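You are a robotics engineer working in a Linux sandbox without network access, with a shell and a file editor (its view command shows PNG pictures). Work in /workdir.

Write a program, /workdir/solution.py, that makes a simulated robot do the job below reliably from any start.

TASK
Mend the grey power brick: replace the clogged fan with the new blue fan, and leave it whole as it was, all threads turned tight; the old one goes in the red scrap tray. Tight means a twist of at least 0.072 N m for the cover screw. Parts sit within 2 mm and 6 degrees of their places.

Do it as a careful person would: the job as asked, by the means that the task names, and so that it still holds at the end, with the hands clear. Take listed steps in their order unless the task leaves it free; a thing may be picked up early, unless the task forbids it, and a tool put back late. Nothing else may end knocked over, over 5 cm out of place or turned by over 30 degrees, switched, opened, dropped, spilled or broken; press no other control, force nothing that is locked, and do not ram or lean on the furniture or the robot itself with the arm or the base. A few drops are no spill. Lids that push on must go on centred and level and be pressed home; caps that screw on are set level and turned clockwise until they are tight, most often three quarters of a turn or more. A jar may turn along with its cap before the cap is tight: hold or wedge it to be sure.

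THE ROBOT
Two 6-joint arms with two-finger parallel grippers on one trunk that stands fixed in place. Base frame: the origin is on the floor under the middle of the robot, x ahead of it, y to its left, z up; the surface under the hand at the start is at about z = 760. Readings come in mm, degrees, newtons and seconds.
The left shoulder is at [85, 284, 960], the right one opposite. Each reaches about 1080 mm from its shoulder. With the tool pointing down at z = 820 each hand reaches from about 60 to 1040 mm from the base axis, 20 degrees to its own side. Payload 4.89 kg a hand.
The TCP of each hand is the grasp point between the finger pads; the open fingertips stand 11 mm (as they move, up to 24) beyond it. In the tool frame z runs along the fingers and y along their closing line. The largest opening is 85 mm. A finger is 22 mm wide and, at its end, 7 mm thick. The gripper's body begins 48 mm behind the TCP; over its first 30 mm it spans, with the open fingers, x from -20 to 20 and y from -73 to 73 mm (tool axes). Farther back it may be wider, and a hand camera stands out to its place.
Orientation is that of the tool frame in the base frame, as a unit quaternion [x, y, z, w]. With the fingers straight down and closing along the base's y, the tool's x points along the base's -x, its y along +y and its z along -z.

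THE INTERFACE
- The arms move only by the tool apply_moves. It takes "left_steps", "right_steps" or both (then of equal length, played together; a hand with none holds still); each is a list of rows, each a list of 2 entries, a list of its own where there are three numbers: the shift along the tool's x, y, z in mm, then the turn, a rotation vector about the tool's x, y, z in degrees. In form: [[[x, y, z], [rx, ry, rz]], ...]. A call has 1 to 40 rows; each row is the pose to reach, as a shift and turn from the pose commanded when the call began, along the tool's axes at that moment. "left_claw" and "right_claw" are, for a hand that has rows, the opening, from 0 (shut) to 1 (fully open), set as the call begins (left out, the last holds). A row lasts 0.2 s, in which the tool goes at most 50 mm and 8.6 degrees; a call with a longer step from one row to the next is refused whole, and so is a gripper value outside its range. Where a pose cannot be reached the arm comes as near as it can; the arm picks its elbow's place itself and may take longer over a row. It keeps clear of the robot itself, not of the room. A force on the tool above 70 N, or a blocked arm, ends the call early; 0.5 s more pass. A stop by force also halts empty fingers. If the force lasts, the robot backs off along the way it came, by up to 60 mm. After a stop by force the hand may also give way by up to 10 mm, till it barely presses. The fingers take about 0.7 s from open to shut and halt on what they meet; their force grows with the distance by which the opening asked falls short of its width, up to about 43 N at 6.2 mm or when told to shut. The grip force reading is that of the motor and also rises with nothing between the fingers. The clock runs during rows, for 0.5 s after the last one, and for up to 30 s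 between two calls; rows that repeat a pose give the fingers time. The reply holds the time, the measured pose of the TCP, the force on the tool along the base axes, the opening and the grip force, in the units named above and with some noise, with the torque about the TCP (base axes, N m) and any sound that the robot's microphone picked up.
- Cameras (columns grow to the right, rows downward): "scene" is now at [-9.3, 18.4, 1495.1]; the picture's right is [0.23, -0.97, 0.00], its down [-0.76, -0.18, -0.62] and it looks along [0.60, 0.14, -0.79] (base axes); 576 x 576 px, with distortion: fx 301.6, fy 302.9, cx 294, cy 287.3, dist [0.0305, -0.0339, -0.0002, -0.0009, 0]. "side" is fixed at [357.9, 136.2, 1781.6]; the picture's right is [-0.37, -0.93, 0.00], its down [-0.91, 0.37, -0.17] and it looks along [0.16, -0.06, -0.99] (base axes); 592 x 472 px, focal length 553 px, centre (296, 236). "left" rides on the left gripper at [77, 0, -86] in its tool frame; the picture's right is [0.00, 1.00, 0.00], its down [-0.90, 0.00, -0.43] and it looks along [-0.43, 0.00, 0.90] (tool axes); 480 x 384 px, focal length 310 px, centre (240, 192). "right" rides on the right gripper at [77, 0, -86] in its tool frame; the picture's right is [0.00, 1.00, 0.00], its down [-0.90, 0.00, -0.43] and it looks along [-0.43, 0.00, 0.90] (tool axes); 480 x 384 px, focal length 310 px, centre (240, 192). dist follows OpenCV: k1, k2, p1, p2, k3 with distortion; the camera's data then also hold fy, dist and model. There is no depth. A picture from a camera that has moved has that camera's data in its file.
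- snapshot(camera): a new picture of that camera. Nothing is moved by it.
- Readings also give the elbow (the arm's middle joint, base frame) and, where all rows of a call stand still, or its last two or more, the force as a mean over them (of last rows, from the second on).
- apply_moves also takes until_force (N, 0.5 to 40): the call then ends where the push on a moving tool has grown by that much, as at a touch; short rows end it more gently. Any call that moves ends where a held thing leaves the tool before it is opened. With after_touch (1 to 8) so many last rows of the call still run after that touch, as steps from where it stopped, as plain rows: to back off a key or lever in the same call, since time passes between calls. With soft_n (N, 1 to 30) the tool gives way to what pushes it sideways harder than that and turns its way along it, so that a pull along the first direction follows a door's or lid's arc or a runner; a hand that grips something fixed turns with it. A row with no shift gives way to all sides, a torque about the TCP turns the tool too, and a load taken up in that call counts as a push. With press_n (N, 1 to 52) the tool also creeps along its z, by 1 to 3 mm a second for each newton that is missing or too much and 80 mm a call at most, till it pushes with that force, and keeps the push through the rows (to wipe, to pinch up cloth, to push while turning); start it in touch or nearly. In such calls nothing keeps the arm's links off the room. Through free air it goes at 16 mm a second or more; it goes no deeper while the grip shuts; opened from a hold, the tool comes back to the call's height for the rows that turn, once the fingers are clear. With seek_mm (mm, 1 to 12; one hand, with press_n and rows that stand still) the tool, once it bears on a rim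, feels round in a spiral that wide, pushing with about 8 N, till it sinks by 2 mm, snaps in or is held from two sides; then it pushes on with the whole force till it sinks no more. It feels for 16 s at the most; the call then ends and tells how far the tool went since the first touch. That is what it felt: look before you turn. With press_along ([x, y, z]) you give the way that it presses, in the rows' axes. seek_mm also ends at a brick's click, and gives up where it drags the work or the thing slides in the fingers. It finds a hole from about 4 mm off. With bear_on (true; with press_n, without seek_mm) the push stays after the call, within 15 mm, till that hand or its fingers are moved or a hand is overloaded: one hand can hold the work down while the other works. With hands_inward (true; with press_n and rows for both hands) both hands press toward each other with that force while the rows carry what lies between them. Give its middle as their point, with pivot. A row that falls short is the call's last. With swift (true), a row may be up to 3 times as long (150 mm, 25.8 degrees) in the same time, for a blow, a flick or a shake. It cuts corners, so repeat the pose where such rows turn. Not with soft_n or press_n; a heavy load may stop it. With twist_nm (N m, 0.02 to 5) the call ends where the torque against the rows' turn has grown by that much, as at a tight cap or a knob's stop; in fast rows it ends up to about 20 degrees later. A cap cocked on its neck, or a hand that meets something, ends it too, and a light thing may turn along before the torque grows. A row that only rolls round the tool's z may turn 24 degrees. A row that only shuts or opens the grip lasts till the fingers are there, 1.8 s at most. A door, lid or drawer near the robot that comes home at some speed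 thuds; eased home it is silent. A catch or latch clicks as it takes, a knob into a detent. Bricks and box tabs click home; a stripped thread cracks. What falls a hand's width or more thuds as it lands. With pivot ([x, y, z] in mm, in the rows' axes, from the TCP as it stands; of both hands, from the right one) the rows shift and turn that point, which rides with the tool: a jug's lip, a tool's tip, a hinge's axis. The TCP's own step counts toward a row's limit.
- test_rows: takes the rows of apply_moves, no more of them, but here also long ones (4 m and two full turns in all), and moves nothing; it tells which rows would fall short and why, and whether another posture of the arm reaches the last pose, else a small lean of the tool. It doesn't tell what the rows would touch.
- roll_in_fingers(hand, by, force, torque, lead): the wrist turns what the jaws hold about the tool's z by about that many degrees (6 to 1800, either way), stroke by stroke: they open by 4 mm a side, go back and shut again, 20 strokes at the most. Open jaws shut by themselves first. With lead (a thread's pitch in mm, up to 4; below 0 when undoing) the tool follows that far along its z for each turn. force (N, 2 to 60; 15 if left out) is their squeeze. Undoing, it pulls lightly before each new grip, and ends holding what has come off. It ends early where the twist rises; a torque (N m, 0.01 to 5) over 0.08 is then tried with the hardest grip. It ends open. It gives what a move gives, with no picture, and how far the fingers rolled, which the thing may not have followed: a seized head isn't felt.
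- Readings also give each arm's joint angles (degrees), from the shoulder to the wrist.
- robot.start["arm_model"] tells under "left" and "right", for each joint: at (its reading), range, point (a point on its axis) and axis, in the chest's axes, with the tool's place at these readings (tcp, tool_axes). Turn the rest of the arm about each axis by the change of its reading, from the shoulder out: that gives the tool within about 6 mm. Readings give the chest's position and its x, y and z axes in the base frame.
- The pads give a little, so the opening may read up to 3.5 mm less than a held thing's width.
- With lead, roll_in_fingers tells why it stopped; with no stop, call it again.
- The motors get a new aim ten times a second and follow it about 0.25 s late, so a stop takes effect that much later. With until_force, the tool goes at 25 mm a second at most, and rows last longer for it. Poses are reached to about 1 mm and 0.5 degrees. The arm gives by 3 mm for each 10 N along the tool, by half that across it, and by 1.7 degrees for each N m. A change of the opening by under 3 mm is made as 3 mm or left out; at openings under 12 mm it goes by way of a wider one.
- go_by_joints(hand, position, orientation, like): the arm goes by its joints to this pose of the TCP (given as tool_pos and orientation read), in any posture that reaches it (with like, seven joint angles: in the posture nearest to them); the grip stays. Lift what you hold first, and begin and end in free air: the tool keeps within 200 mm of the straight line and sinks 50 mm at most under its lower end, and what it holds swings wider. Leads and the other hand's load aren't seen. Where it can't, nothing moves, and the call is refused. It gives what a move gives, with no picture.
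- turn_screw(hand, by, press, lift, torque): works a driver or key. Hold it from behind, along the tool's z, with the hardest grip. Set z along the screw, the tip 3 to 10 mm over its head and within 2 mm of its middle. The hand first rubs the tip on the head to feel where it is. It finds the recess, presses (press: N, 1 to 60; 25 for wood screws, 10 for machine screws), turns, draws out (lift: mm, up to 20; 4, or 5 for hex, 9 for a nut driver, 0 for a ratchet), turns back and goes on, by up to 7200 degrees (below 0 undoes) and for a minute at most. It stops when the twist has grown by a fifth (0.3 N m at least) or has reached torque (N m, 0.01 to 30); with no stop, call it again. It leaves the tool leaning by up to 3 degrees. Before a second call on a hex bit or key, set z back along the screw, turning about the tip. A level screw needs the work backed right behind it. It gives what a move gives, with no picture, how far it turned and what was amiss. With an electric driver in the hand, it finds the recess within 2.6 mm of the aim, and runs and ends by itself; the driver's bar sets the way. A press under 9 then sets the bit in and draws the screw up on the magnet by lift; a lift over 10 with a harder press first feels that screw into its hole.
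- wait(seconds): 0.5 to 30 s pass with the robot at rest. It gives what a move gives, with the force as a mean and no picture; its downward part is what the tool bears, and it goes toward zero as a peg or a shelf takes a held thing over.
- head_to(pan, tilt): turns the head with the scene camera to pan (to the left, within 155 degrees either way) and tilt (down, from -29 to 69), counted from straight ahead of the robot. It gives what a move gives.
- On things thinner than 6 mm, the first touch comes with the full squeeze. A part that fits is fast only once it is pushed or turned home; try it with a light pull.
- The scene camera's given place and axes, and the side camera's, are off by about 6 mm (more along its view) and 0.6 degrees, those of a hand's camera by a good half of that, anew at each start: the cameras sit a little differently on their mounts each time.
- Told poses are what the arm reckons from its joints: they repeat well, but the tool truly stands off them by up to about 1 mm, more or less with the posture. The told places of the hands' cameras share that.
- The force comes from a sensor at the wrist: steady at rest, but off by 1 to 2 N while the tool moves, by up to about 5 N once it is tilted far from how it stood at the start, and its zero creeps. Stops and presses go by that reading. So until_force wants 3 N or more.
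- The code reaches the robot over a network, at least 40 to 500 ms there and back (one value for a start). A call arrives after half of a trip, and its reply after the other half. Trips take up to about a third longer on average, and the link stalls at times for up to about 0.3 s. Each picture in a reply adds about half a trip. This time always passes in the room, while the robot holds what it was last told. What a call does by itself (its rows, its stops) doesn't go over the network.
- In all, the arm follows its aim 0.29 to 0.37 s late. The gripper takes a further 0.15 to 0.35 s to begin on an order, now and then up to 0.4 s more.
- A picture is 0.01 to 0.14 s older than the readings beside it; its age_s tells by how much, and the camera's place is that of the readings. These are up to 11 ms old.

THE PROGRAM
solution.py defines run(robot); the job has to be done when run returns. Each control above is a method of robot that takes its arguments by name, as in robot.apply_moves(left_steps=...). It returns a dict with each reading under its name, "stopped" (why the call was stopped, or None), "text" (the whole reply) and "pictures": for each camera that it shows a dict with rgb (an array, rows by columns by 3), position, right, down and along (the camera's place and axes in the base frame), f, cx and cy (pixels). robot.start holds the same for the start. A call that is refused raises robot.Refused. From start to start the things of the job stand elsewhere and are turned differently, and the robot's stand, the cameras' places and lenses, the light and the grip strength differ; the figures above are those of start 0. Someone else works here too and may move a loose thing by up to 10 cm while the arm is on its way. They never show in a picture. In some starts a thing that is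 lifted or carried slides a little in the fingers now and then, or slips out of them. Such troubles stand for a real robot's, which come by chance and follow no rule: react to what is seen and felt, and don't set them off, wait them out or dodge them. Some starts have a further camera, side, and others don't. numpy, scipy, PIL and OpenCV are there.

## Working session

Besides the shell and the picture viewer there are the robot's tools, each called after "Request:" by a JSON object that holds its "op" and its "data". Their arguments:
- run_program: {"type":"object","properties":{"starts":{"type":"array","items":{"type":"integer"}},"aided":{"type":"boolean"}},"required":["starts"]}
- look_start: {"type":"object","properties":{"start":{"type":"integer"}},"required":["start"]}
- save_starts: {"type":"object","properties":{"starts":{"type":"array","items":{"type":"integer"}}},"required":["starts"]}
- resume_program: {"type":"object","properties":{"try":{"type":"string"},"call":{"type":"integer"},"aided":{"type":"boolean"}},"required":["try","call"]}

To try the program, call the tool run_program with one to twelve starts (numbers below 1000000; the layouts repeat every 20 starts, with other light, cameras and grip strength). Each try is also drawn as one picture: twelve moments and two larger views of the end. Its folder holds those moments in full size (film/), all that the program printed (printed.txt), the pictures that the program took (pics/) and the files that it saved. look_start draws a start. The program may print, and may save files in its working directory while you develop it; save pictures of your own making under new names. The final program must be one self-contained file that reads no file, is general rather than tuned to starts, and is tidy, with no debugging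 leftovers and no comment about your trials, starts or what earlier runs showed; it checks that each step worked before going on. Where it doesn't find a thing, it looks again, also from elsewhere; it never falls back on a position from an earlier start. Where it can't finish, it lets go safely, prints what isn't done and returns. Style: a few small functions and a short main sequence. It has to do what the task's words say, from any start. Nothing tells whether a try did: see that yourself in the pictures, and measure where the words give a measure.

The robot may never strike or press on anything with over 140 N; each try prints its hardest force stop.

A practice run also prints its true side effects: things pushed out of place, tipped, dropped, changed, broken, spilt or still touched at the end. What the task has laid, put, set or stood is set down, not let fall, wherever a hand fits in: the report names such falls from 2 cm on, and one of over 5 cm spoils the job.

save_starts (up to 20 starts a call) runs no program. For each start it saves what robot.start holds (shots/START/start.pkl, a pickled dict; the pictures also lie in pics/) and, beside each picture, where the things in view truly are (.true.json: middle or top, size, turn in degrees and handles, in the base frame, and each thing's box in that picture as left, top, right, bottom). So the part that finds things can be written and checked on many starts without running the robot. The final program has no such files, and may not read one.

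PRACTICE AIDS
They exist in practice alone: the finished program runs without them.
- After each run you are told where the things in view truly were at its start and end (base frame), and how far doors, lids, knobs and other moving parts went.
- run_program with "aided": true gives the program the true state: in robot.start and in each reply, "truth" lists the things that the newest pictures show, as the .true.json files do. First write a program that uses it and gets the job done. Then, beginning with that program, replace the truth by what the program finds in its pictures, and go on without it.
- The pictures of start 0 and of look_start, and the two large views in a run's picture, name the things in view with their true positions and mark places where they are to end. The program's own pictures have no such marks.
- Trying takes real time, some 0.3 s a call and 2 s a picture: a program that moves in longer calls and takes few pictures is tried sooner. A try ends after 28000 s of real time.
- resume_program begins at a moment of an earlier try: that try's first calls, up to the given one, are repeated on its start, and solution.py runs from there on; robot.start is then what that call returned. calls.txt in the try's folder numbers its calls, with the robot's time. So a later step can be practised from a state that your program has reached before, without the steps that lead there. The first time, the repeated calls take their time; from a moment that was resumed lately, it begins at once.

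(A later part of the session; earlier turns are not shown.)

```bash
cd /workdir && sed -n 301,570p src/c_job.py; cat src/z_dev.py
```

```text
    hand.note_load(model, pose)
    return pose if abs(pose[4:]).max() < 2.5 and abs(pose[2] - expected[2]) < 2 else None


def put_on_seat(job, hand):
    """Set the load on its seat in the brick; tells whether it sits there."""
    model, seat = hand.load, job.seat(hand.load)
    awkward = abs(wrap(hand.hold[3], 180)) > 20 or hand.strain(seat[3] - hand.hold[3], seat) > 168
    if awkward or measure_load(hand, hand.picture()) is None:
        return False
    hand.carry(seat)
    picture = hand.picture()
    if model is not COVER and refine(picture, CASE, job.seat(CASE), spans=(1.8, 0.9))[0] < 0.25:
        return False
    pose = measure_load(hand, picture)
    if pose is None and model is not HOOD:
        return False
    if model is COVER:
        hand.line_up(pose, level(seat[:3] + HOVER * UP, seat[3]), [(*corner, -15) for corner in SCREWS])
    elif not work_in(hand, hand.carry(seat)):
        lift(job, hand)
        return False
    if model is HOOD:       # its clips take with its end against the fan
        hand.move(hand.aim - 2.5 * heading(seat[3]), pace=(0.8, 8))
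    job.fallen[model.name] = seat
    hand.release(model.size[1] + 14)
    return {NEW_FAN.name: fan_sits, HOOD.name: press_hood, COVER.name: cover_sits}[model.name](job)


def work_in(hand, z):
    """Feel the load into its seat; tells whether it has sunk to that height."""
    gap = hand.feel_down(z)
    for size in (0.7, 1.2, 1.7, 1.0):
        if 1.5 < gap < 9:
            hand.wiggle(size * (0.25 if hand.load is HOOD else 1), size)
            gap = hand.position[2] - z
    return abs(gap) < 2.5


def fan_sits(job):
    seat = job.seat(NEW_FAN)
    agreement, pose = refine(look(job.worker, seat, seat[2] + 65), NEW_FAN, seat, spans=(3.5, 1.8, 0.9))
    look_at_brick(job, CASE)
    off = local(job.seat(NEW_FAN), pose[:3])
    return agreement > 0.4 and np.hypot(*off[:2]) < 2 and off[2] < 3


def cover_sits(job):
    """See whether all corners of the cover are down."""
    look_at_brick(job, BRICK)
    seat = job.seat(COVER)
    agreement, pose = refine(job.worker.picture(), COVER, seat, tilt=3, spans=(3.5, 1.8, 0.9))
    return agreement > 0.4 and max(place(pose, (*corner, 0))[2] for corner in SCREWS) < seat[2] + 1.5


def press_hood(job):
    """Press two corners of the hood with the fingertips till its clips snap."""
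    hand, seat = job.worker, job.seat(HOOD)
    hand.move(seat[:3] + 40 * UP, hand.yaw - np.copysign(45, hand.yaw - hand.ahead(seat)), opening=36)
    hand.feel_down(seat[2] + finger_length(36))
    for force in (24, 33, 42, 52):
        if "snap" not in hand.heard:
            hand.send([np.zeros((2, 3))] * 8, hand.aim, press_n=force)
    hand.release(36, 60)
    return "snap" in hand.heard


def try_transfer(job, model, target):
    """Take a part from the desk or the brick and bring it on; tells whether it has reached its target."""
    hand, goal, loose = job.worker, job.seat(model), model.name in job.loose
    if target is TRAY:
        hand, goal = find(job, TRAY)
    elif target is CASE and loose:
        look_at_brick(job, CASE)
    taker = pick_up(job, model, hand, goal) if loose else take_out(job, model)
    hand.heard = ""
    if taker is hand and target is TRAY and put_in_tray(job, hand):
        return True
    if taker is hand and target is CASE and loose and put_on_seat(job, hand):
        return True
    if taker and taker.load:
        put_aside(job, taker, hand)
        return target is None
    return False


def transfer(job, model, target=None):
    """Bring a part from wherever it is to the case, the tray or else bare desk.

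    It goes by way of the desk where one grip does not do, and is fetched again if it slips.
    """
    for _ in range(12):
        try:
            if model.name in job.fallen:
                if taker := rescue(job, model):
                    put_aside(job, taker, job.worker)
            elif try_transfer(job, model, target):
                job.fallen.pop(model.name, None)
                return
        except Slipped as slip:
            job.fallen[model.name] = slip.args[0]
    raise Trouble(f"the {model.name} could not be put in place")


def shift_brick(job, goal):
    """Move the whole brick, just off the desk."""
    for _ in range(5):
        hand = job.hand_for(job.brick)
        look_at_brick(job, BRICK, hand)
        if apart(job.brick, goal) < 7 and abs(wrap(job.brick[3] - goal[3])) < 4:
            return
        top = job.seat(BRICK)
        with suppress(Slipped):
            if hand.grip(BRICK, top, hand.nearest(top[3], top, 180)):
                job.map.mark(BRICK, job.brick, bare=True)
                hand.raise_load(top[2] + 7)
                hand.feel_down(hand.carry(job.on_desk(BRICK, goal)))
                job.brick = level([*hand.load_pose()[:2], job.desk], goal[3])
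        hand.release(76, 65)
    raise Trouble("the brick could not be moved")


# ---------------------------------------------------------------- screws

PITCH = 0.7


class Screw:
    """A screw of the cover between the worker's fingertips; way is 1 to tighten it and -1 to undo it."""

    def __init__(self, job, corner, way):
        self.job, self.hand, self.corner, self.way = job, job.worker, corner, way
        self.spot = self.approach()

    def approach(self):
        """Set the open fingertips on the cover, round the head; gives the TCP's place."""
        for _ in range(3):
            look_at_brick(self.job, BRICK)
            spot = place(self.job.seat(BRICK), (*self.corner, finger_length(15)))
            self.hand.travel(spot + 14 * UP, self.hand.ahead(spot) + 165 * self.way, opening=15)
            gap = self.hand.feel_down(spot[2])
            if -2.5 < gap < 5:
                return spot + gap * UP
            self.let_go()
        raise Trouble("the fingers do not get round a screw")

    def let_go(self):
        self.hand.release(15, 25)

    def held(self):
        return 4 < self.hand.read("opening") < 12

    def stroke(self, by, pace, gap=0.5, **options):
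        """Grip the head anew, by gap over the cover, and turn it; tells whether the twist stopped it."""
        self.hand.move(self.spot + gap * UP, self.hand.ahead(self.spot) + 165 * self.way, opening=15)
        stopped = self.hand.roll(by * self.way, PITCH * by * self.way / 360, pace, **options)
        if not self.held():
            self.let_go()
            self.spot = self.approach()
        return stopped and self.held()

    def comes_up(self):
        """Tell by a light pull whether the screw is out of its thread."""
        hand, spot = self.hand, self.hand.aim
        hand.move(spot + 2.5 * UP)
        pulling, held = hand.force, self.held()
        hand.move(spot)
        hand.open(15)
        return held and hand.force - pulling < 1.4


def undo_screw(job, corner, turns):
    """Turn a screw back by these angles, then by short strokes till it is out of its thread."""
    screw = Screw(job, corner, -1)
    for by in turns:
        screw.stroke(by, 24)
    for _ in range(18):
        if screw.comes_up():
            return screw.let_go()
        screw.stroke(80, 6, twist_nm=0.06)
    raise Trouble("a screw does not come undone")


def tighten_screw(job, corner):
    """Run a screw down, slowly near its seat, till it stands a good twist; then nip it up."""
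    screw = Screw(job, corner, 1)
    for _ in range(4):
        screw.stroke(330, 24, gap=1.3, twist_nm=0.07)       # the thread draws the fingers down
    for _ in range(18):
        if screw.stroke(110, 3, twist_nm=0.06) and screw.stroke(25, 1, twist_nm=0.085):
            for _ in range(3):      # the pads may slip before the twist is reached
                if screw.stroke(45, 3, twist_nm=0.15):
                    break
            return screw.let_go()
    raise Trouble("a screw does not get tight")


# ---------------------------------------------------------------- the job

def make_room(job):
    """Move the brick, as little as will do, to where both hands can work on it."""
    def spare(feet):
        def at(point):
            return feet + place(level([0, 0, 0], job.brick[3]), point)
        reaches = [job.worker.spare(at((*corner, 72))) for corner in SCREWS]
        return np.min(reaches + [job.worker.other.spare(at(END_GRIP), job.brick[3] + 180, END_LEAN)], 0)
    if spare(job.brick[:3]) < 12:
        job.map.mark(BRICK, job.brick, bare=True)
        merit = (10 * np.minimum(spare(job.map.points), 18) - apart(job.map.points, job.brick)
                 + 4 * np.minimum(job.map.room_round(BRICK, job.brick[3]), 22))
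        shift_brick(job, level(job.map.best(merit), job.brick[3]))


def undo_screws(job, turns=(330,) * 5):
    for corner in SCREWS:
        undo_screw(job, corner, turns)


def open_up(job):
    transfer(job, COVER)
    transfer(job, HOOD)


def scrap_old_fan(job):
    transfer(job, OLD_FAN, TRAY)


def fit_new_fan(job):
    transfer(job, NEW_FAN, CASE)


def close_up(job):
    transfer(job, HOOD, CASE)
    transfer(job, COVER, CASE)


def tighten_screws(job):
    for corner in SCREWS:
        tighten_screw(job, corner)


def put_brick_back(job):
    if apart(job.brick, job.home) > 15 or abs(wrap(job.brick[3] - job.home[3])) > 10:
        shift_brick(job, job.home)


def clear_hands(job):
    """Set down whatever is held, let go and rise."""
    for hand in job.hands:
        with suppress(Slipped, job.robot.Refused):
            if hand.load:
                hand.feel_down(job.desk + hand.load.height - hand.hold[2])
            if hand.aim[2] < HIGH - 20:
                hand.release(min(hand.read("opening") + 14, 85), 40)
                hand.move(hand.within_reach(np.array([*hand.aim[:2], HIGH])))


STEPS = [survey, make_room, get_bearings, undo_screws, open_up, scrap_old_fan, fit_new_fan, close_up,
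         tighten_screws, put_brick_back]


def run(robot):
    job, to_do = Job(robot), list(STEPS)
    try:
        while to_do:
            to_do[0](job)
            del to_do[0]
    except (Trouble, Slipped, robot.Refused) as trouble:
        print(f"Stopped because {trouble}. Not done:", ", ".join(s.__name__.replace("_", " ") for s in to_do))
    clear_hands(job)


# ---- DEV ----
import os as _os, time as _time, pickle as _pickle, traceback as _tb
np.set_printoptions(precision=2, suppress=True, linewidth=200)
_S = {'t': 0, 'n': 0, 'truth': {}, 'T0': _time.time()}
def _log(*a):
    with open('log.txt', 'a') as f: print(f"{_S['t']:6.1f} #{_S['n']:<4d}", *a, file=f)
class _Robot:
    def __init__(s, r): s.r, s.start, s.Refused = r, r.start, r.Refused
    def __getattr__(s, name):
        def call(**kw):
            r = getattr(s.r, name)(**kw); _S['n'] += 1
            _S['t'] = r.get('time_s', _S['t'])
            if r.get('truth'): _S['truth'] = r['truth']
            if name == 'snapshot': _log('    pic', kw['camera'], sorted(_os.listdir('pics'))[-1] if _os.path.isdir('pics') else '')
            if name == 'apply_moves':
                d = 'left' if 'left_steps' in kw else 'right'
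                _log('    mv', d[0], len(kw[d + '_steps']), {k: round(v, 3) for k, v in kw.items() if 'steps' not in k} or '', r[d + '_tool_pos'], 'j7', r[d + '_joint angles'][6], 'F', r[d + '_contact_force'], 'Tz', r[d + '_torque'][2], 'op', r[d + '_opening'], 'gf', r[d + '_grasp_force'], r.get('heard', ''), (r['stopped'] or '')[:110])
            return r
        return call
def _f(v):
    if isinstance(v, Model): return v.name
    if isinstance(v, Hand): return v.side
    if isinstance(v, (Job, dict, Screw)) or callable(v): return ''
    if isinstance(v, (tuple, list)): return '(' + ' '.join(filter(None, map(_f, v))) + ')'
    if isinstance(v, float): return f'{v:.2f}'
    return str(v)
def _wrap(fn, pre=''):
    def w(*a, **k):
        if _S.get('quiet'): return fn(*a, **k)
        _S['quiet'] = fn.__name__ in ('match_askew', 'calibrate')
        try: r = fn(*a, **k); _S['quiet'] = False
        except Exception as e:
            _log(pre + fn.__name__, _f(a), 'RAISED', repr(e)); raise
        _log(pre + fn.__name__, _f(a), k or '', '->', _f(r)); return r
    w.__name__ = fn.__name__
    return w
for _n in ('match', 'refine', 'calibrate', 'read_way_round', 'learn_mount'): globals()[_n] = _wrap(globals()[_n], '  ')
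for _n in ('locate', 'search', 'free_spot', 'pick_up', 'take_out', 'rescue', 'drag_clear', 'match_askew', 'put_aside', 'put_in_tray', 'measure_load', 'put_on_seat', 'fan_sits', 'cover_sits', 'lower_cover', 'work_in', 'press_hood', 'shift_brick', 'comes_up', 'stands_twist', 'undo_screw', 'tighten_screw'):
    if _n in globals(): globals()[_n] = _wrap(globals()[_n])
Screw.comes_up = _wrap(Screw.comes_up)
for _n in ('carry', 'grip', 'feel_down', 'wiggle'): setattr(Hand, _n, _wrap(getattr(Hand, _n)))
def _truth():
    return ' | '.join(f"{t['name'][-9:]} {t['centre']} {t['yaw']} {t['tilt']}" for t in _S['truth'] if 'yaw' in t and 'centre' in t and any(k in t['name'] for k in ('cover', 'brick', 'fan', 'hood', 'duct', 'tray')))
def _screw(hand):
    T = _S['truth']; b = [t for t in T if t['name'] == 'grey power brick']; sc = [t for t in T if t['name'] == 'cover screw']
    if not b or not sc: return None
    t = min(sc, key=lambda t: apart(np.array(t['centre']), hand.position)); return wrap(t['yaw'] - b[0]['yaw']), b[0]['yaw']
_stroke = Screw.stroke
def _stroke2(self, by, *a, **k):
    hand = self.hand
    if not hasattr(self, 'catch'): self.catch = _screw(hand)
    r = _stroke(self, by, *a, **k); n = _screw(hand)
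    if n and self.catch: _log('SCREW' if self.way > 0 else 'UNDO', by, k, r, 'turned', round(165 - hand.read('joint angles')[6] * hand.sign), 'past', wrap(self.catch[0] - n[0]), 'brick', n[1], 'Tz', hand.read('torque')[2], 'gf', hand.read('grasp_force'), 'z', round(hand.position[2] - self.spot[2], 1), hand.reply.get('heard', ''))
    return r
Screw.stroke = _stroke2
def _save(job, name):
    d = {k: v for k, v in job.__dict__.items() if k not in ('robot', 'hands', 'worker', 'map')}
    d['_worker'] = job.worker and job.worker.side; d['_mounts'] = [h.mount for h in job.hands]
    d['_map'] = job.map and job.map.__dict__; d['_start'] = {k: v for k, v in job.robot.start.items() if k != 'truth'}
    _pickle.dump(d, open(f'state_{name}.pkl', 'wb'))
    if job.map: cv2.imwrite(f'map_{name}.png', np.uint8(job.map.bare[::-1]) * 255)
EXP = None
def run(robot):
    if EXP: exec(open(EXP).read(), globals())
    robot = _Robot(robot); steps = list(STEPS)
    if RESUME:
        import glob as _g
        now = robot.wait(seconds=0.5); c = []
        for f in _g.glob('/workdir/runs/' + RESUME[0] + '/log.txt'):
            c += [(abs(now['time_s'] - 0.8 - float(l.split()[0])), f) for l in open(f) if '===== ' + RESUME[1] in l]
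        print('resume', min(c)); d = _pickle.load(open(min(c)[1][:-7] + f'state_{RESUME[1]}.pkl', 'rb')); robot.start = d.pop('_start')
    job = Job(robot)
    if RESUME:
        for h, m in zip(job.hands, d.pop('_mounts')): h.mount, h.reply = m, now; h.aim = h.position
        job.worker = job.hands[d.pop('_worker') == 'right']; job.map = DeskMap([], np.zeros(3)); job.map.__dict__ = d.pop('_map'); job.__dict__.update(d)
        steps = steps[[s.__name__ for s in steps].index(RESUME[1]):]
    try:
        for step in steps:
            if step.__name__ == UNTIL: break
            _save(job, step.__name__); _log('=====', step.__name__, f"real {_time.time() - _S['T0']:.0f}", _truth())
            step(job)
        print('done', _S['t'], f"real {_time.time() - _S['T0']:.0f}")
    except Exception as e:
        print('FAILED in', step.__name__, _S['t'], repr(e)[:200]); _log(_tb.format_exc())
    clear_hands(job); _log('===== end', _truth())
```

```bash
cd /workdir && ls dev runs | head -150; cat dev/exp9.py; cat dev/cyc.sh; cat dev/lg.sh
```

```text
dev:
a.png
build.sh
cov.sh
cyc.sh
e1.py
e2.py
e3.py
exp1.py
exp2.py
exp3.py
exp4.py
exp5.py
exp6.py
exp7.py
exp8.py
exp9.py
lg.sh
lib0.py
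lib1.py
m_scene_0.png
m_scene_12.png
m_scene_18.png
m_scene_6.png
m_side_0.png
m_side_12.png
m_side_18.png
m_side_6.png
mk.py
mont.py
sum.py
summ.py
t1.py
t10.py
t11.py
t12.py
t13.py
t14.py
t15.py
t16.py
t17.py
t2.py
t3.py
t4.py
t5.py
t6.py
t7.py
t8.py
t9.py
tq.py
tq2.py
tv.py
x_cov.py
x_hood.py
x_side.py

runs:
002_start0
003_start0
004_start0
005_start0
006_start0
007_start0
008_start0
009_start0
010_start0
011_start0
012_start0
013_start0
014_start0
015_start0
016_start0
017_start0
018_start0
019_start0
020_start0
021_start0
022_start0
023_start0
024_start0
025_start0
026_start0
027_start0
027_start1
027_start2
027_start3
027_start4
027_start5
027_start6
027_start7
028_start0
029_start0
029_start1
029_start17
029_start19
030_start19
031_start0
031_start1
031_start17
031_start19
032_start19
033_start19
034_start19
035_start19
036_start19
037_start0
038_start2
038_start3
038_start4
038_start5
038_start6
038_start7
038_start8
038_start9
039_start2
040_start4
041_start4
042_start4
043_start4
044_start2
045_start10
045_start11
045_start12
045_start13
045_start14
045_start15
045_start16
045_start18
045_start20
045_start21
045_start37
045_start39
046_start10
047_start10
048_start14
049_start16
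050_start10
050_start12
050_start14
050_start16
051_start10
051_start12
051_start14
051_start16
052_start14
053_start14
054_start14
055_start14
056_start14
057_start14
exec(open('/workdir/dev/lib1.py').read(), globals())
def tstate(job):
    T = [t for t in _S['truth'] if t['name'] in ('grey power brick', 'brick cover', 'cover screw')]; B = job.brick
    sc = sorted([(*np.round(local(B, np.array(t['centre']))).astype(int).tolist(), t['tilt']) for t in T if t['name'] == 'cover screw'], key=lambda s: (s[0] > 0, s[1] > 0))
    cv = [t for t in T if t['name'] == 'brick cover']
    good = len(sc) == 4 and all(s[2] == 42 and s[3] == 0 for s in sc) and cv and cv[0]['centre'][2] == 797
    return good, sc, ('c z%d t%d ' % (cv[0]['centre'][2] - 760, cv[0]['tilt']) if cv else '') + ' '.join('(%d %d %d t%d)' % s for s in sc)
def fast_free(job):
    hand = job.worker
    for corner in (SCREWS[0], SCREWS[2], SCREWS[1], SCREWS[3]):
        spot = place(job.seat(BRICK), (*corner, finger_length(15) + 1.2))
        hand.move(spot + 12 * UP, opening=15 if hand.read('opening') > 20 else None); hand.move(spot, pace=(6, 8))
        hand.send([np.zeros((2, 3))] * 3 + [[(0, 0, -z), (0, 0, 0)] for z in (1.5, 3, 3, 0)], hand.aim, 0)
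        hand.send([np.zeros((2, 3)), [(0, 0, -12), (0, 0, 0)]], hand.aim + 12 * UP, 15)
    hand.move(hand.aim + 30 * UP)
_lu = Hand.line_up
def _lu2(self, seen, goal, points):
    n = _S['n']; _lu(self, seen, goal, points); _S['lu'] = (_S['n'] - n, seen[4:].round(1))
Hand.line_up = _lu2
def cycles(job):
    global DROP
    hand = job.worker; rng = np.random.default_rng(int(job.brick[0])); names = list(VARS); k0 = rng.integers(len(names))
    for k in range(N):
        name = names[(k + k0) % len(names)]; DROP = VARS[name]
        try:
            for _ in range(3):
                if take_out(job, COVER): break
            see_case(job); seat = job.seat(COVER); before = job.brick.copy()
            hand.carry(seat); in_hand(hand, hand.load_pose()); z = hand.carry(seat); hand.heard = ''
            ok = lower_cover(hand, seat, z); f = hand.force - hand.tare
            hand.release(72); look_at_brick(job, BRICK); _log('STATE', sorted(_os.listdir('pics'))[-1], job.seat(BRICK).tolist(), hand.mount.tolist(), [(t['centre'], t['tilt']) for t in _S['truth'] if t['name'] == 'cover screw']); good, sc, text = tstate(job)
            _log('RESULT', name, 'GOOD' if good else 'BAD', ok, _S.get('lu'), 'F %.1f' % f, 'moved', _d(before, job.brick)[[0, 1, 3]], hand.heard, '' if good else text)
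            if len(sc) < 4 or any(np.hypot(abs(s[0]) - 76, abs(s[1]) - 20) > 3 and s[3] < 5 for s in sc): _log('RESULT LOST'); break
            if good: fast_free(job)
            else: undo_screws(job, turns=[5])
        except Slipped as e:
            _log('RESULT slipped'); job.fallen[COVER.name] = e.args[0]; transfer(job, COVER, CASE); undo_screws(job, turns=[5])
STEPS = [survey, make_room, get_bearings, undo_screws, cycles]
#!/bin/bash
cd /workdir; for f in runs/$1_*/log.txt; do echo $f; grep -E 'RESULT' $f | sed -E 's/.*RESULT //; s/array//; s/  */ /g; s/True //; s/\(([0-9]+), \(\[[^]]*\]\)\)/n\1/; s/F [-0-9.]+ moved//' | cut -c1-150; done
cat runs/$1_*/log.txt | grep -oE 'RESULT [a-z0-9]+ (GOOD|BAD)' | sort | uniq -c
#!/bin/bash
# lg.sh run_start t0 t1 [all]
awk -v a=$2 -v b=$3 '$1+0>=a && $1+0<=b' /workdir/runs/$1/log.txt | { if [ -z "$4" ]; then grep -vE '    mv|    pic|  match|  refine|UNDO|SCREW'; else grep -vE '  match'; fi; } | sed -E "s/ +/ /g; s/ 0\. 0\. \]/]/g; s/ -?0\. -?0\. \]/]/g; s/stopped in row/STOP/; s/\((left|right) hand\): the//; s/'//g; s/(left|right)_claw/claw/" | cut -c1-${W:-170}
```

```bash
cd /workdir && for s in 201 222; do echo == $s; grep -n -E "put_on_seat|wiggle|=====|feel_down.*|measure_load" runs/061_start$s/log.txt | awk '$2>500 && $2<760' | cut -c1-170 | head -50; done
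```

```text
== 201
317: 527.3 #217  measure_load (left)  -> [759.01 174.86 816.74 209.25  -0.18   0.44]
325: 533.4 #220  measure_load (left)  -> [ 581.35 -122.62  816.58  227.88    0.15    0.07]
330: 540.7 #223  feel_down (left 813.93)  -> 0.07
342: 548.4 #228  put_on_seat (left)  -> True
343: 548.4 #228  ===== close_up real 854 
364: 567.5 #238  measure_load (left)  -> [715.09  29.07 816.57 227.83  -0.68   0.17]
372: 572.4 #241  measure_load (left)  -> None
377: 578.4 #244  feel_down (left 818.95)  -> 4.05
379: 582.7 #245  wiggle (left 0.17 0.70)  -> None
381: 587.0 #246  wiggle (left 0.30 1.20)  -> None
383: 591.3 #247  wiggle (left 0.42 1.70)  -> None
385: 595.6 #248  wiggle (left 0.25 1.00)  -> None
388: 596.9 #249  put_on_seat (left)  -> False
394: 604.8 #252  feel_down (left 782.85) {'beyond': 15} -> 4.75
417: 626.9 #263  measure_load (left)  -> [714.38  28.68 816.65 227.88  -0.78  -0.07]
425: 631.8 #266  measure_load (left)  -> None
430: 637.9 #269  feel_down (left 819.36)  -> 4.44
432: 642.2 #270  wiggle (left 0.17 0.70)  -> None
434: 646.5 #271  wiggle (left 0.30 1.20)  -> None
441: 658.1 #276  feel_down (left 827.18)  -> 0.42
445: 663.5 #278  put_on_seat (left)  -> True
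468: 683.7 #289  measure_load (left)  -> [ 705.69 -146.97  828.75  227.79    0.8    -0.13]
475: 688.1 #292  measure_load (left)  -> [605.32 -95.   828.69 228.26   0.08   0.26]
488: 698.2 #299  put_on_seat (left)  -> True
489: 698.2 #299  ===== tighten_screws real 1039 
498: 711.0 #304  feel_down (left 831.93)  -> 0.27
== 222
330: 502.8 #226  feel_down (right 787.60)  -> 0.00
337: 507.4 #229  ===== fit_new_fan real 862 
368: 534.2 #245  measure_load (left)  -> [773.53 -10.46 817.8  292.32  -0.43   0.5 ]
376: 537.8 #248  measure_load (left)  -> [852.33  66.59 817.81 269.13  -0.12   0.56]
381: 543.6 #251  feel_down (left 813.41)  -> 0.09
393: 549.8 #256  put_on_seat (left)  -> True
394: 549.8 #256  ===== close_up real 906 
417: 570.0 #268  measure_load (left)  -> [879.25 397.75 817.65 268.51  -1.56   0.74]
425: 575.2 #271  measure_load (left)  -> None
430: 580.0 #274  feel_down (left 818.17)  -> 5.73
432: 584.2 #275  wiggle (left 0.17 0.70)  -> None
434: 588.3 #276  wiggle (left 0.30 1.20)  -> None
436: 592.4 #277  wiggle (left 0.42 1.70)  -> None
438: 596.5 #278  wiggle (left 0.25 1.00)  -> None
441: 597.7 #279  put_on_seat (left)  -> False
447: 604.8 #282  feel_down (left 782.07) {'beyond': 15} -> 1.63
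474: 626.3 #293  measure_load (left)  -> [738.65 -15.74 817.54 269.22  -0.08   0.47]
482: 630.0 #296  measure_load (left)  -> None
487: 636.0 #299  feel_down (left 818.48)  -> 0.42
494: 646.4 #304  feel_down (left 827.48)  -> 0.42
498: 650.4 #306  put_on_seat (left)  -> True
525: 684.0 #322  feel_down (left 804.89)  -> 0.01
554: 708.2 #337  measure_load (left)  -> [859.1  279.63 828.54 328.21  -0.43  -0.3 ]
561: 712.4 #340  measure_load (left)  -> [853.3  102.51 828.9  269.15  -0.29  -0.2 ]
580: 727.6 #353  put_on_seat (left)  -> True
581: 727.6 #353  ===== tighten_screws real 1119 
590: 738.4 #358  feel_down (left 832.23)  -> -0.13
```

```bash
cd /workdir && t0=$(grep '===== tighten' runs/061_start209/log.txt | awk '{print $1}'); awk -v a=$t0 '$1+0>=a' runs/061_start209/log.txt | grep -E "twist_nm|tighten_screw|feel_down" | sed -E "s/ +/ /g; s/'//g; s/(left|right)_claw: 0.0, //; s/F \[[^]]*\]//; s/stopped in row/STOP/" | cut -c1-150; ls runs/061_start209; cat runs/061_start209/printed.txt | tail -20
```

```text
 555.3 #275 ===== tighten_screws real 934 
 565.7 #280 feel_down (left 832.13) -> 0.17
 571.3 #282 mv l 15 {twist_nm: 0.07, left_claw: 0.0} [585.6, -51.4, 832.6] j7 -165.1  Tz -0.01 op 8.8 gf 36.7 
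 580.4 #284 mv l 15 {twist_nm: 0.07, left_claw: 0.0} [585.2, -52.4, 833.4] j7 -165.1  Tz 0.01 op 8.8 gf 37.3 
 589.9 #286 mv l 15 {twist_nm: 0.07, left_claw: 0.0} [585.8, -52.3, 832.6] j7 -164.9  Tz -0.01 op 8.8 gf 37.2 
 598.5 #288 mv l 15 {twist_nm: 0.07, left_claw: 0.0} [585.8, -51.7, 832.9] j7 -164.9  Tz 0.01 op 8.8 gf 36.3 
 613.6 #290 mv l 38 {twist_nm: 0.06, left_claw: 0.0} [586.0, -52.0, 833.1] j7 56.8  Tz -0.03 op 8.8 gf 37.0 STOP 38 (left hand): the torque grew by th
 619.5 #292 mv l 26 {twist_nm: 0.085, left_claw: 0.0} [585.9, -52.1, 833.1] j7 160.7  Tz -0.05 op 8.8 gf 37.0 STOP 7 (left hand): the torque grew by t
 626.7 #294 mv l 16 {twist_nm: 0.15, left_claw: 0.0} [585.8, -52.0, 833.1] j7 120.2  Tz 0.09 op 8.8 gf 36.3 
 634.4 #296 mv l 16 {twist_nm: 0.15, left_claw: 0.0} [585.9, -51.9, 832.7] j7 119.9  Tz 0.04 op 8.8 gf 36.6 
 641.8 #298 mv l 16 {twist_nm: 0.15, left_claw: 0.0} [585.8, -52.1, 832.7] j7 120.0  Tz 0.04 op 8.8 gf 37.2 
 643.4 #299 tighten_screw ((76 20)) -> None
 655.4 #304 feel_down (left 832.13) -> 0.17
 660.9 #306 mv l 15 {twist_nm: 0.07, left_claw: 0.0} [680.7, 73.5, 832.5] j7 -165.2  Tz 0.01 op 8.8 gf 37.0 
 669.8 #308 mv l 15 {twist_nm: 0.07, left_claw: 0.0} [680.8, 73.4, 832.9] j7 -164.8  Tz 0.01 op 8.8 gf 36.7 
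 679.2 #310 mv l 15 {twist_nm: 0.07, left_claw: 0.0} [680.8, 73.9, 832.9] j7 -165.1  Tz 0.01 op 8.8 gf 36.1 
 687.8 #312 mv l 15 {twist_nm: 0.07, left_claw: 0.0} [680.8, 73.9, 832.9] j7 -164.7  Tz 0.0 op 8.8 gf 37.0 
 701.5 #314 mv l 38 {twist_nm: 0.06, left_claw: 0.0} [681.2, 73.3, 832.6] j7 55.0  Tz -0.01 op 8.8 gf 36.9 STOP 38 (left hand): the torque grew by the
 714.6 #316 mv l 26 {twist_nm: 0.085, left_claw: 0.0} [680.9, 73.4, 832.5] j7 140.3  Tz 0.05 op 8.8 gf 37.2 
 718.5 #318 mv l 38 {twist_nm: 0.06, left_claw: 0.0} [681.0, 73.4, 832.5] j7 162.7  Tz -0.07 op 8.8 gf 37.0 STOP 4 (left hand): the torque grew by the
 724.7 #320 mv l 26 {twist_nm: 0.085, left_claw: 0.0} [681.0, 73.3, 832.5] j7 158.3  Tz -0.03 op 8.8 gf 37.0 STOP 9 (left hand): the torque grew by th
 732.4 #322 mv l 16 {twist_nm: 0.15, left_claw: 0.0} [680.7, 72.9, 832.5] j7 120.4  Tz 0.06 op 8.8 gf 36.8 
 740.8 #324 mv l 16 {twist_nm: 0.15, left_claw: 0.0} [680.6, 73.5, 832.7] j7 119.8  Tz 0.06 op 8.8 gf 36.7 
 748.9 #326 mv l 16 {twist_nm: 0.15, left_claw: 0.0} [681.4, 73.2, 832.6] j7 120.1  Tz 0.05 op 8.8 gf 37.0 
 750.7 #327 tighten_screw ((-76 -20)) -> None
 762.6 #332 feel_down (left 832.13) -> -0.13
 768.3 #334 mv l 15 {twist_nm: 0.07, left_claw: 0.0} [560.6, -18.7, 832.4] j7 -165.0  Tz 0.01 op 9.1 gf 36.6 
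 777.3 #336 mv l 15 {twist_nm: 0.07, left_claw: 0.0} [560.9, -18.7, 833.1] j7 -165.0  Tz 0.02 op 8.8 gf 36.9 
 786.0 #338 mv l 15 {twist_nm: 0.07, left_claw: 0.0} [560.4, -18.6, 832.8] j7 -165.3  Tz 0.02 op 8.8 gf 36.6 
 794.6 #340 mv l 15 {twist_nm: 0.07, left_claw: 0.0} [560.1, -17.9, 832.6] j7 -165.0  Tz 0.0 op 8.8 gf 37.1 
 808.9 #342 mv l 38 {twist_nm: 0.06, left_claw: 0.0} [560.9, -18.4, 832.4] j7 55.3  Tz 0.02 op 8.8 gf 37.1 
 813.6 #344 mv l 38 {twist_nm: 0.06, left_claw: 0.0} [561.0, -18.5, 832.5] j7 160.7  Tz -0.02 op 8.8 gf 36.5 STOP 4 (left hand): the torque grew by th
 819.9 #346 mv l 26 {twist_nm: 0.085, left_claw: 0.0} [561.0, -18.5, 832.4] j7 157.0  Tz -0.02 op 8.8 gf 36.8 STOP 10 (left hand): the torque grew by 
 827.2 #348 mv l 16 {twist_nm: 0.15, left_claw: 0.0} [560.9, -18.7, 832.4] j7 120.3  Tz 0.05 op 8.8 gf 37.0 
 835.0 #350 mv l 16 {twist_nm: 0.15, left_claw: 0.0} [560.5, -19.0, 832.7] j7 120.0  Tz 0.09 op 8.8 gf 37.2 
 842.2 #352 mv l 16 {twist_nm: 0.15, left_claw: 0.0} [560.0, -19.0, 832.7] j7 120.1  Tz 0.07 op 8.8 gf 37.5 
 844.1 #353 tighten_screw ((76 -20)) -> None
 856.1 #358 feel_down (left 832.13) -> 0.17
 861.9 #360 mv l 15 {twist_nm: 0.07, left_claw: 0.0} [706.0, 41.5, 832.1] j7 -165.2  Tz -0.01 op 8.8 gf 36.5 
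 871.4 #362 mv l 15 {twist_nm: 0.07, left_claw: 0.0} [705.5, 41.5, 832.9] j7 -164.7  Tz 0.01 op 8.8 gf 36.8 
 880.7 #364 mv l 15 {twist_nm: 0.07, left_claw: 0.0} [706.0, 41.5, 832.8] j7 -165.3  Tz 0.0 op 8.8 gf 36.8 
 891.4 #366 mv l 15 {twist_nm: 0.07, left_claw: 0.0} [705.7, 42.4, 833.4] j7 -164.7  Tz 0.0 op 8.8 gf 36.7 
 905.8 #368 mv l 38 {twist_nm: 0.06, left_claw: 0.0} [705.6, 42.1, 833.1] j7 54.9  Tz 0.02 op 8.8 gf 37.5 
 911.3 #370 mv l 38 {twist_nm: 0.06, left_claw: 0.0} [705.6, 42.2, 833.1] j7 152.4  Tz -0.06 op 8.8 gf 36.9 STOP 6 (left hand): the torque grew by the
 922.0 #372 mv l 26 {twist_nm: 0.085, left_claw: 0.0} [705.5, 41.7, 832.9] j7 142.3  Tz -0.04 op 8.8 gf 36.4 STOP 25 (left hand): the torque grew by t
 928.2 #374 mv l 16 {twist_nm: 0.15, left_claw: 0.0} [705.4, 41.6, 832.8] j7 134.8  Tz 0.0 op 8.8 gf 37.1 STOP 12 (left hand): the torque grew by the 
 929.8 #375 tighten_screw ((-76 20)) -> None
calls.txt
film
film.png
log.txt
map_close_up.png
map_fit_new_fan.png
map_get_bearings.png
map_make_room.png
map_open_up.png
map_put_brick_back.png
map_scrap_old_fan.png
map_tighten_screws.png
map_undo_screws.png
pics
printed.txt
solution.py
state_close_up.pkl
state_fit_new_fan.pkl
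state_get_bearings.pkl
state_make_room.pkl
state_open_up.pkl
state_put_brick_back.pkl
state_scrap_old_fan.pkl
state_survey.pkl
state_tighten_screws.pkl
state_undo_screws.pkl
done 929.8 real 1703
```

```bash
cd /workdir && grep -E "comes_up|undo_screw|=====" runs/061_start209/log.txt | cut -c1-120; grep -n "Tz" runs/061_start209/log.txt | awk '$2>905' | sed -E "s/ +/ /g" | cut -c1-220; cat dev/tq2.py
```

```text
   0.0 #0    ===== survey real 0 
  44.2 #38   ===== make_room real 56 
  44.2 #38   ===== get_bearings real 56 
  71.1 #58   ===== undo_screws real 89 
 124.9 #76   comes_up ()  -> True
 126.1 #77   undo_screw ((76 20) (330 330 330 330 330))  -> None
 181.0 #95   comes_up ()  -> True
 182.3 #96   undo_screw ((-76 -20) (330 330 330 330 330))  -> None
 242.9 #114  comes_up ()  -> False
 254.6 #119  comes_up ()  -> False
 264.4 #124  comes_up ()  -> True
 265.6 #125  undo_screw ((76 -20) (330 330 330 330 330))  -> None
 319.8 #143  comes_up ()  -> True
 321.3 #144  undo_screw ((-76 20) (330 330 330 330 330))  -> None
 321.3 #144  ===== open_up real 638 
 400.1 #178  ===== scrap_old_fan real 752 
 435.2 #195  ===== fit_new_fan real 787 
 478.3 #223  ===== close_up real 836 
 555.3 #275  ===== tighten_screws real 934 
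 929.8 #375  ===== put_brick_back real 1703 
 933.1 #377  ===== end 
550: 905.8 #368 mv l 38 {'twist_nm': 0.06, 'left_claw': 0.0} [705.6, 42.1, 833.1] j7 54.9 F [-0.7, -0.5, 0.0] Tz 0.02 op 8.8 gf 37.5 
551: 908.4 #369 mv l 7 {'swift': 1, 'left_claw': 0.176} [705.7, 42.2, 833.1] j7 164.9 F [-0.6, -0.9, 0.4] Tz 0.01 op 15.1 gf 0.0 
552: 911.3 #370 mv l 38 {'twist_nm': 0.06, 'left_claw': 0.0} [705.6, 42.2, 833.1] j7 152.4 F [-1.0, -1.5, 0.2] Tz -0.06 op 8.8 gf 36.9 stopped in row 6 (left hand): the torque grew by the amount asked; the commanded pose
553: 913.1 #371 mv l 3 {'swift': 1, 'left_claw': 0.176} [705.5, 41.0, 833.1] j7 165.0 F [-0.7, -1.0, 0.2] Tz 0.02 op 14.3 gf 0.2 
554: 922.0 #372 mv l 26 {'twist_nm': 0.085, 'left_claw': 0.0} [705.5, 41.7, 832.9] j7 142.3 F [-1.7, -0.2, 1.0] Tz -0.04 op 8.8 gf 36.4 stopped in row 25 (left hand): the torque grew by the amount asked; the commanded po
555: 923.7 #373 mv l 3 {'swift': 1, 'left_claw': 0.176} [705.4, 41.6, 832.9] j7 165.0 F [-0.9, -0.5, 0.2] Tz -0.01 op 14.3 gf 0.0 
556: 928.2 #374 mv l 16 {'twist_nm': 0.15, 'left_claw': 0.0} [705.4, 41.6, 832.8] j7 134.8 F [-0.6, -1.3, 0.5] Tz 0.0 op 8.8 gf 37.1 stopped in row 12 (left hand): the torque grew by the amount asked; the commanded pose 
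557: 929.8 #375 mv l 2 {'left_claw': 0.176} [705.2, 41.6, 857.6] j7 134.8 F [-0.7, -0.7, 0.3] Tz 0.0 op 14.8 gf 0.0 
560: 931.7 #376 mv l 3 {'left_claw': 0.339} [705.3, 41.5, 897.4] j7 134.8 F [-0.4, -1.3, 0.4] Tz -0.01 op 28.9 gf 0.1 
561: 933.1 #377 mv l 3 {'swift': 1} [705.8, 41.2, 1050.5] j7 134.8 F [-1.2, -1.4, 0.4] Tz -0.01 op 28.9 gf 0.1 
import sys,glob,re
for f in sorted(glob.glob(f'runs/{int(sys.argv[1]):03d}_*/log.txt'),key=lambda f:int(f.split('start')[1].split('/')[0])):
    out=[]; cur=[]; gf=0
    for l in open(f):
        m=re.search(r"SCREW (\d+) .* (True|False) turned (\S+) past (\S+) .* gf (\S+)",l)
        if m and m[1]!='330' and (m[2]=='True' or m[1]!='110'): cur.append({'110':'a','25':'b'}.get(m[1],'')+m[4][:-2]+('!' if m[2]=='True' and m[1] not in('110','25') else '' if m[2]=='True' or m[1] not in ('110','25') else '~')); gf=m[5]
        if 'tighten_screw ' in l: out.append(' '.join(cur)); cur=[]
    if gf: print(f.split('/')[1][4:],gf,' | '.join(out))
```

```bash
cd /workdir && ls runs | sed -n '/055/,$p' | tr '\n' ' '; for r in 052 053 054 055 056 057 058 059; do echo "== $r"; cat runs/${r}_*/log.txt 2>/dev/null | grep -oE 'RESULT [a-z0-9_]+ (GOOD|BAD)' | sort | uniq -c; tail -3 $(ls -d runs/${r}_* | head -1)/solution.py | cut -c1-220; done; cat dev/lib1.py; cat dev/exp8.py
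```

```text
055_start14 056_start14 057_start14 058_start0 058_start1 058_start15 058_start3 058_start5 058_start7 058_start8 058_start9 059_start0 059_start15 059_start3 059_start5 059_start7 059_start9 060_start100 060_start102 060_start104 060_start106 060_start108 060_start110 060_start113 060_start115 060_start117 060_start119 061_start201 061_start203 061_start205 061_start207 061_start209 061_start211 061_start212 061_start214 061_start216 061_start218 061_start222 061_start239 == 052
    clear_hands(job); _log('===== end', _truth())
UNTIL=''; RESUME=('051_*','cycles')
EXP='/workdir/dev/exp4.py'; CYCLES=6; VARIANTS=['S5','F1','F2']; TMAX=1000
== 053
    clear_hands(job); _log('===== end', _truth())
UNTIL=''; RESUME=('051_*','cycles')
EXP='/workdir/dev/exp5.py'; CYCLES=4; TMAX=1000; END=55; TILT=2; PACE=1; STOP=True
== 054
    clear_hands(job); _log('===== end', _truth())
UNTIL=''; RESUME=('051_*','cycles')
EXP='/workdir/dev/exp6.py'; DS=[3.5,-3,2.6,-2.3,2.0,-1.7,1.4]
== 055
    clear_hands(job); _log('===== end', _truth())
UNTIL=''; RESUME=('051_*','cycles')
EXP='/workdir/dev/exp7.py'; DS=[(4,'push'),(4,'squeeze'),(-4,'squeeze')]
== 056
    clear_hands(job); _log('===== end', _truth())
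UNTIL=''; RESUME=('051_*','cycles')
EXP='/workdir/dev/exp8.py'
== 057
      1 RESULT s1 GOOD
      1 RESULT s3 BAD
    clear_hands(job); _log('===== end', _truth())
UNTIL=''; RESUME=('051_*','cycles')
EXP='/workdir/dev/exp9.py'; N=2; VARS={'s1':range(1,7),'s3':(3,6)}
== 058
      3 RESULT s1 BAD
      1 RESULT s1 GOOD
      2 RESULT s2 BAD
      2 RESULT s2 GOOD
      2 RESULT w BAD
      1 RESULT w GOOD
    clear_hands(job); _log('===== end', _truth())
UNTIL=''; RESUME=None
EXP='/workdir/dev/exp9.py'; N=9; VARS={'s05':np.arange(0.5,6.1,0.5),'s1':range(1,7),'s2':(2,4,6),'w':None}
== 059
     16 RESULT d13 GOOD
     17 RESULT d18 GOOD
      3 RESULT d9 BAD
     14 RESULT d9 GOOD
    clear_hands(job); _log('===== end', _truth())
UNTIL=''; RESUME=None
EXP='/workdir/dev/exp9.py'; N=12; VARS={'d9':9,'d13':13,'d18':18}
def _d(a, b): return np.array([*local(a, b[:3]), wrap(b[3] - a[3])]).round(1)
def state(job, hands=None):
    T = {}
    for h in hands or job.hands:
        for t in job.robot.snapshot(camera=h.side).get('truth', []):
            if t['name'] in ('grey power brick', 'brick cover', 'cover screw'): T[t['name'], tuple(t['centre'])] = t
    T = list(T.values()); B = job.brick; hs = np.sign(np.cos(np.radians(job.worker.yaw - B[3])))
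    sc = sorted([(*np.round(local(B, np.array(t['centre']))).astype(int).tolist(), t['tilt']) for t in T if t['name'] == 'cover screw'], key=lambda s: (s[0] > 0, s[1] > 0))
    ot = ' '.join('%s %d %d z%.0f y%d t%d' % (t['name'][-5:-4], *np.round(local(B, np.array(t['centre']))[:2]), t['centre'][2] - 760, round(wrap(t['yaw'] - B[3])), t['tilt']) for t in T if t['name'] != 'cover screw')
    return sc, ot + ' ' + ' '.join('(%d %d %d t%d)' % s for s in sc)
def see_case(job):
    hand, seat = job.worker, job.seat(CASE)
    hand.raise_load(job.desk + 86)
    yaw = hand.nearest(seat[3] + 90, seat, 180)
    hand.fly(np.array([*seat[:2], hand.aim[2]]) + 42 * heading(yaw), yaw)
    ag, pose = refine(hand.picture(), CASE, seat, lift=0.3)
    job.brick = level([*pose[:2], job.desk], pose[3])
def in_hand(hand, guess):
    ag, pose = refine(hand.picture(), COVER, guess, tilt=3, spans=(3.5, 1.8, 0.9))
    hand.note_load(COVER, level(place(pose, (0, 0, -11)) + 11 * UP, pose[3]))
    return pose
def quick_free(job):
    hand = job.worker; look_at_brick(job, BRICK); n = []
    for corner in (SCREWS[0], SCREWS[2], SCREWS[1], SCREWS[3]):
        spot = place(job.seat(BRICK), (*corner, finger_length(15)))
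        hand.move(np.array([*hand.aim[:2], spot[2] + 14]), opening=15); hand.move(spot + 14 * UP)
        gap = hand.feel_down(spot[2]); hand.move(spot + (gap + 0.5) * UP); hand.open(0)
        a = hand.aim; hand.move(a + 2.5 * UP); n.append(round(hand.tare - hand.force, 1)); hand.move(a); hand.open(15)
    hand.release(15, 25); return n

def to(hand, seat, dx, gap, tol=0.25, n=4, **kw):
    for _ in range(n):
        e = local(seat, hand.load_pose()[:3]) - (dx, 0, gap)
        if abs(e[:2]).max() < tol and abs(e[2]) < 0.35: break
        x, y, z = place(level(place(seat, (dx, 0, gap)), hand.yaw), -hand.hold[:3])
        hand.move(np.array([x, y, z]), pace=(1, 8), **kw)
    return _d(seat, hand.load_pose())
exec(open('/workdir/dev/lib1.py').read(), globals())
def err(hand, goal):
    p = hand.load_pose(); R = Rotation.from_quat(hand.read('orientation'))
    return R.inv().apply(goal[:3] - p[:3]), wrap(goal[3] - p[3])
def step(hand, goal, how):
    shift, turn = err(hand, goal)
    R = Rotation.from_quat(hand.read('orientation'))
    rot = (R.inv() * pointing(hand.yaw + turn)).as_rotvec(degrees=True)
    end = np.array([shift, rot])
    if how == 'A': rows = [end]
    if how == 'B': rows = [end + a * np.array([(1, 1, -1), (0.5, 0.5, 0.6)]) for a in (1.5, 1.5, -1.0, -1.0, 0.7, 0.7, -0.4, -0.4, 0)]
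    if how == 'C': rows = [end + np.array([(1.5 * a, 1.5 * a, -z), (0, 0, a)]) for a, z in ((1, 6), (1, 9), (1, 9), (0.5, 8), (0, 7), (0, 6), (0, 5), (0, 4), (0, 3), (0, 2), (0, 1), (0, 0))]
    if how == 'D': rows = [end + np.array([(1.5 * a, 1.5 * a, -z), (0, 0, a)]) for a, z in ((1, 6), (1, 6), (0, 4), (0, 2), (0, 0))]
    hand.send(rows, hand.position + R.apply(shift))
def show(hand, goal):
    R = Rotation.from_quat(hand.read('orientation')); t = (pointing(hand.yaw).inv() * R).as_rotvec(degrees=True)
    e = np.array([*local(goal, hand.load_pose()[:3]), wrap(hand.load_pose()[3] - goal[3])])
    return '[%.1f %.1f %.1f y%.2f t%.1f %.1f]' % (*e, *t[:2])
def cycles(job):
    hand = job.worker; rng = np.random.default_rng(1)
    take_out(job, COVER); seat = job.seat(COVER)
    for how in 'ABCD' * 3:
        goal = seat + [*rng.uniform(-1, 1, 2), 11, rng.uniform(-0.5, 0.5), 0, 0]
        hand.raise_load(seat[2] + 22); hand.carry(level(goal[:3] + [*rng.uniform(-8, 8, 2), 0], goal[3] + rng.uniform(-8, 8))); hand.carry(goal); hand.raise_load(goal[2])
        out = [show(hand, goal)]
        for i in range(4):
            step(hand, goal, how); out.append(show(hand, goal))
        hand.send([[(0, 0, z), (0, 0, 0)] for z in (1, 2, 3, 4)], hand.aim - 4 * UP)
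        _log('RESULT', how, *out, '->', show(hand, goal))
STEPS = [survey, make_room, get_bearings, undo_screws, cycles]
def clear_hands(job): pass
```

```bash
cd /workdir && dev/cyc.sh 058; dev/cyc.sh 059 | grep -E "BAD|LOST|slipped"; grep -n -A32 "def lower_cover" runs/058_start0/solution.py
```

```text
runs/058_start0/log.txt
s2 GOOD n2  [-0.1 0.4 -0. ] 
w BAD n14  [-1.9 2.5 0.7] c z40 t3 (-75 -22 42 t0) (-75 18 42 t0) (75 -21 44 t10) (77 18 42 t0)
runs/058_start1/log.txt
slipped
s2 BAD n0  [ 0.9 -0.2 -0.6] c z40 t1 (-76 -20 40 t0) (-77 20 41 t0) (76 -20 41 t0) (77 21 42 t8)
w BAD False n12  [ 1.6 -0.3 0.2] popsnap c z40 t1 (-78 -20 41 t0) (-76 20 41 t0) (74 -25 41 t0) (76 18 42 t1)
LOST
runs/058_start15/log.txt
s1 GOOD n14  [ 1.1 -0.2 -1. ] 
s2 BAD n9  [-0.2 0.1 0.6] c z40 t2 (-78 -20 42 t0) (-77 21 42 t0) (75 -26 43 t2) (75 20 42 t0)
LOST
runs/058_start3/log.txt
s1 BAD n5  [-0.4 -0.5 -0.1] c z37 t0 (-80 -14 38 t2) (-76 19 42 t0) (76 -19 42 t0) (76 20 42 t0)
LOST
runs/058_start5/log.txt
s1 BAD n12  [-6.7 0.5 0.9] c z39 t3 (-80 -14 41 t3) (-77 19 42 t0) (99 110 3 t83) (99 73 3 t83)
LOST
runs/058_start7/log.txt
s2 GOOD n6  [ 0.3 -0.3 -0.1] 
w GOOD n2  [-0.4 0.4 0.1] 
runs/058_start8/log.txt
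runs/058_start9/log.txt
s1 BAD n6  [ 0. -1.4 1. ] c z37 t0 (-78 -12 45 t2) (-76 20 43 t0) (79 -12 52 t83) (77 20 43 t0)
LOST
      3 RESULT s1 BAD
      1 RESULT s1 GOOD
      2 RESULT s2 BAD
      2 RESULT s2 GOOD
      2 RESULT w BAD
      1 RESULT w GOOD
d9 BAD n0  [-0.5 -0.5 0.3] c z39 t3 (-75 -20 42 t0) (-75 20 42 t0) (76 -22 43 t8) (77 19 42 t0)
d9 BAD n16  [ 0.4 -1.3 0.6] c z39 t3 (-75 -20 43 t0) (-77 20 43 t0) (77 -20 42 t0) (75 20 42 t0)
d9 BAD n2  [ 0.1 5.9 -0.2] c z44 t0 (-77 -22 42 t0) (-76 19 45 t0) (76 -20 42 t0) (75 19 45 t0)
      3 RESULT d9 BAD
922:def lower_cover(hand, seat, z):
923-    """Lower the cover so that its hanging screws meet their threads squarely; tells whether it could."""
924-    if hand.feel_down(z + 7, beyond=0) > 2.5:
925-        return False
926-    agreement, pose = refine(hand.picture(), COVER, hand.load_pose(), tilt=3, spans=(3.5, 1.8, 0.9))
927-    if agreement < 0.45:
928-        return False
929-    hand.line_up(pose, level(seat[:3] + 7 * UP, seat[3]), [(*corner, -15) for corner in SCREWS])
930-    hand.nudge([-depth * UP for depth in DEPTHS])
931-    return True
932-
933-
934-def fan_sits(job):
935-    seat = job.seat(NEW_FAN)
936-    agreement, pose = refine(look(job.worker, seat, seat[2] + 65), NEW_FAN, seat, spans=(3.5, 1.8, 0.9))
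937-    look_at_brick(job, CASE)
938-    off = local(job.seat(NEW_FAN), pose[:3])
939-    return agreement > 0.4 and np.hypot(*off[:2]) < 2 and off[2] < 3
940-
941-
942-def cover_sits(job):
943-    """See whether all corners of the cover are down; if not, free its screws so that it can come off."""
944-    look_at_brick(job, BRICK)
945-    seat = job.seat(COVER)
946-    agreement, pose = refine(job.worker.picture(), COVER, seat, tilt=3, spans=(3.5, 1.8, 0.9))
947-    if agreement > 0.4 and max(place(pose, (*corner, 0))[2] for corner in SCREWS) < seat[2] + 1.5:
948-        return True
949-    undo_screws(job, turns=[5])
950-    return False
951-
952-
953-def press_hood(job):
954-    """Press two corners of the hood with the fingertips till its clips snap."""
```

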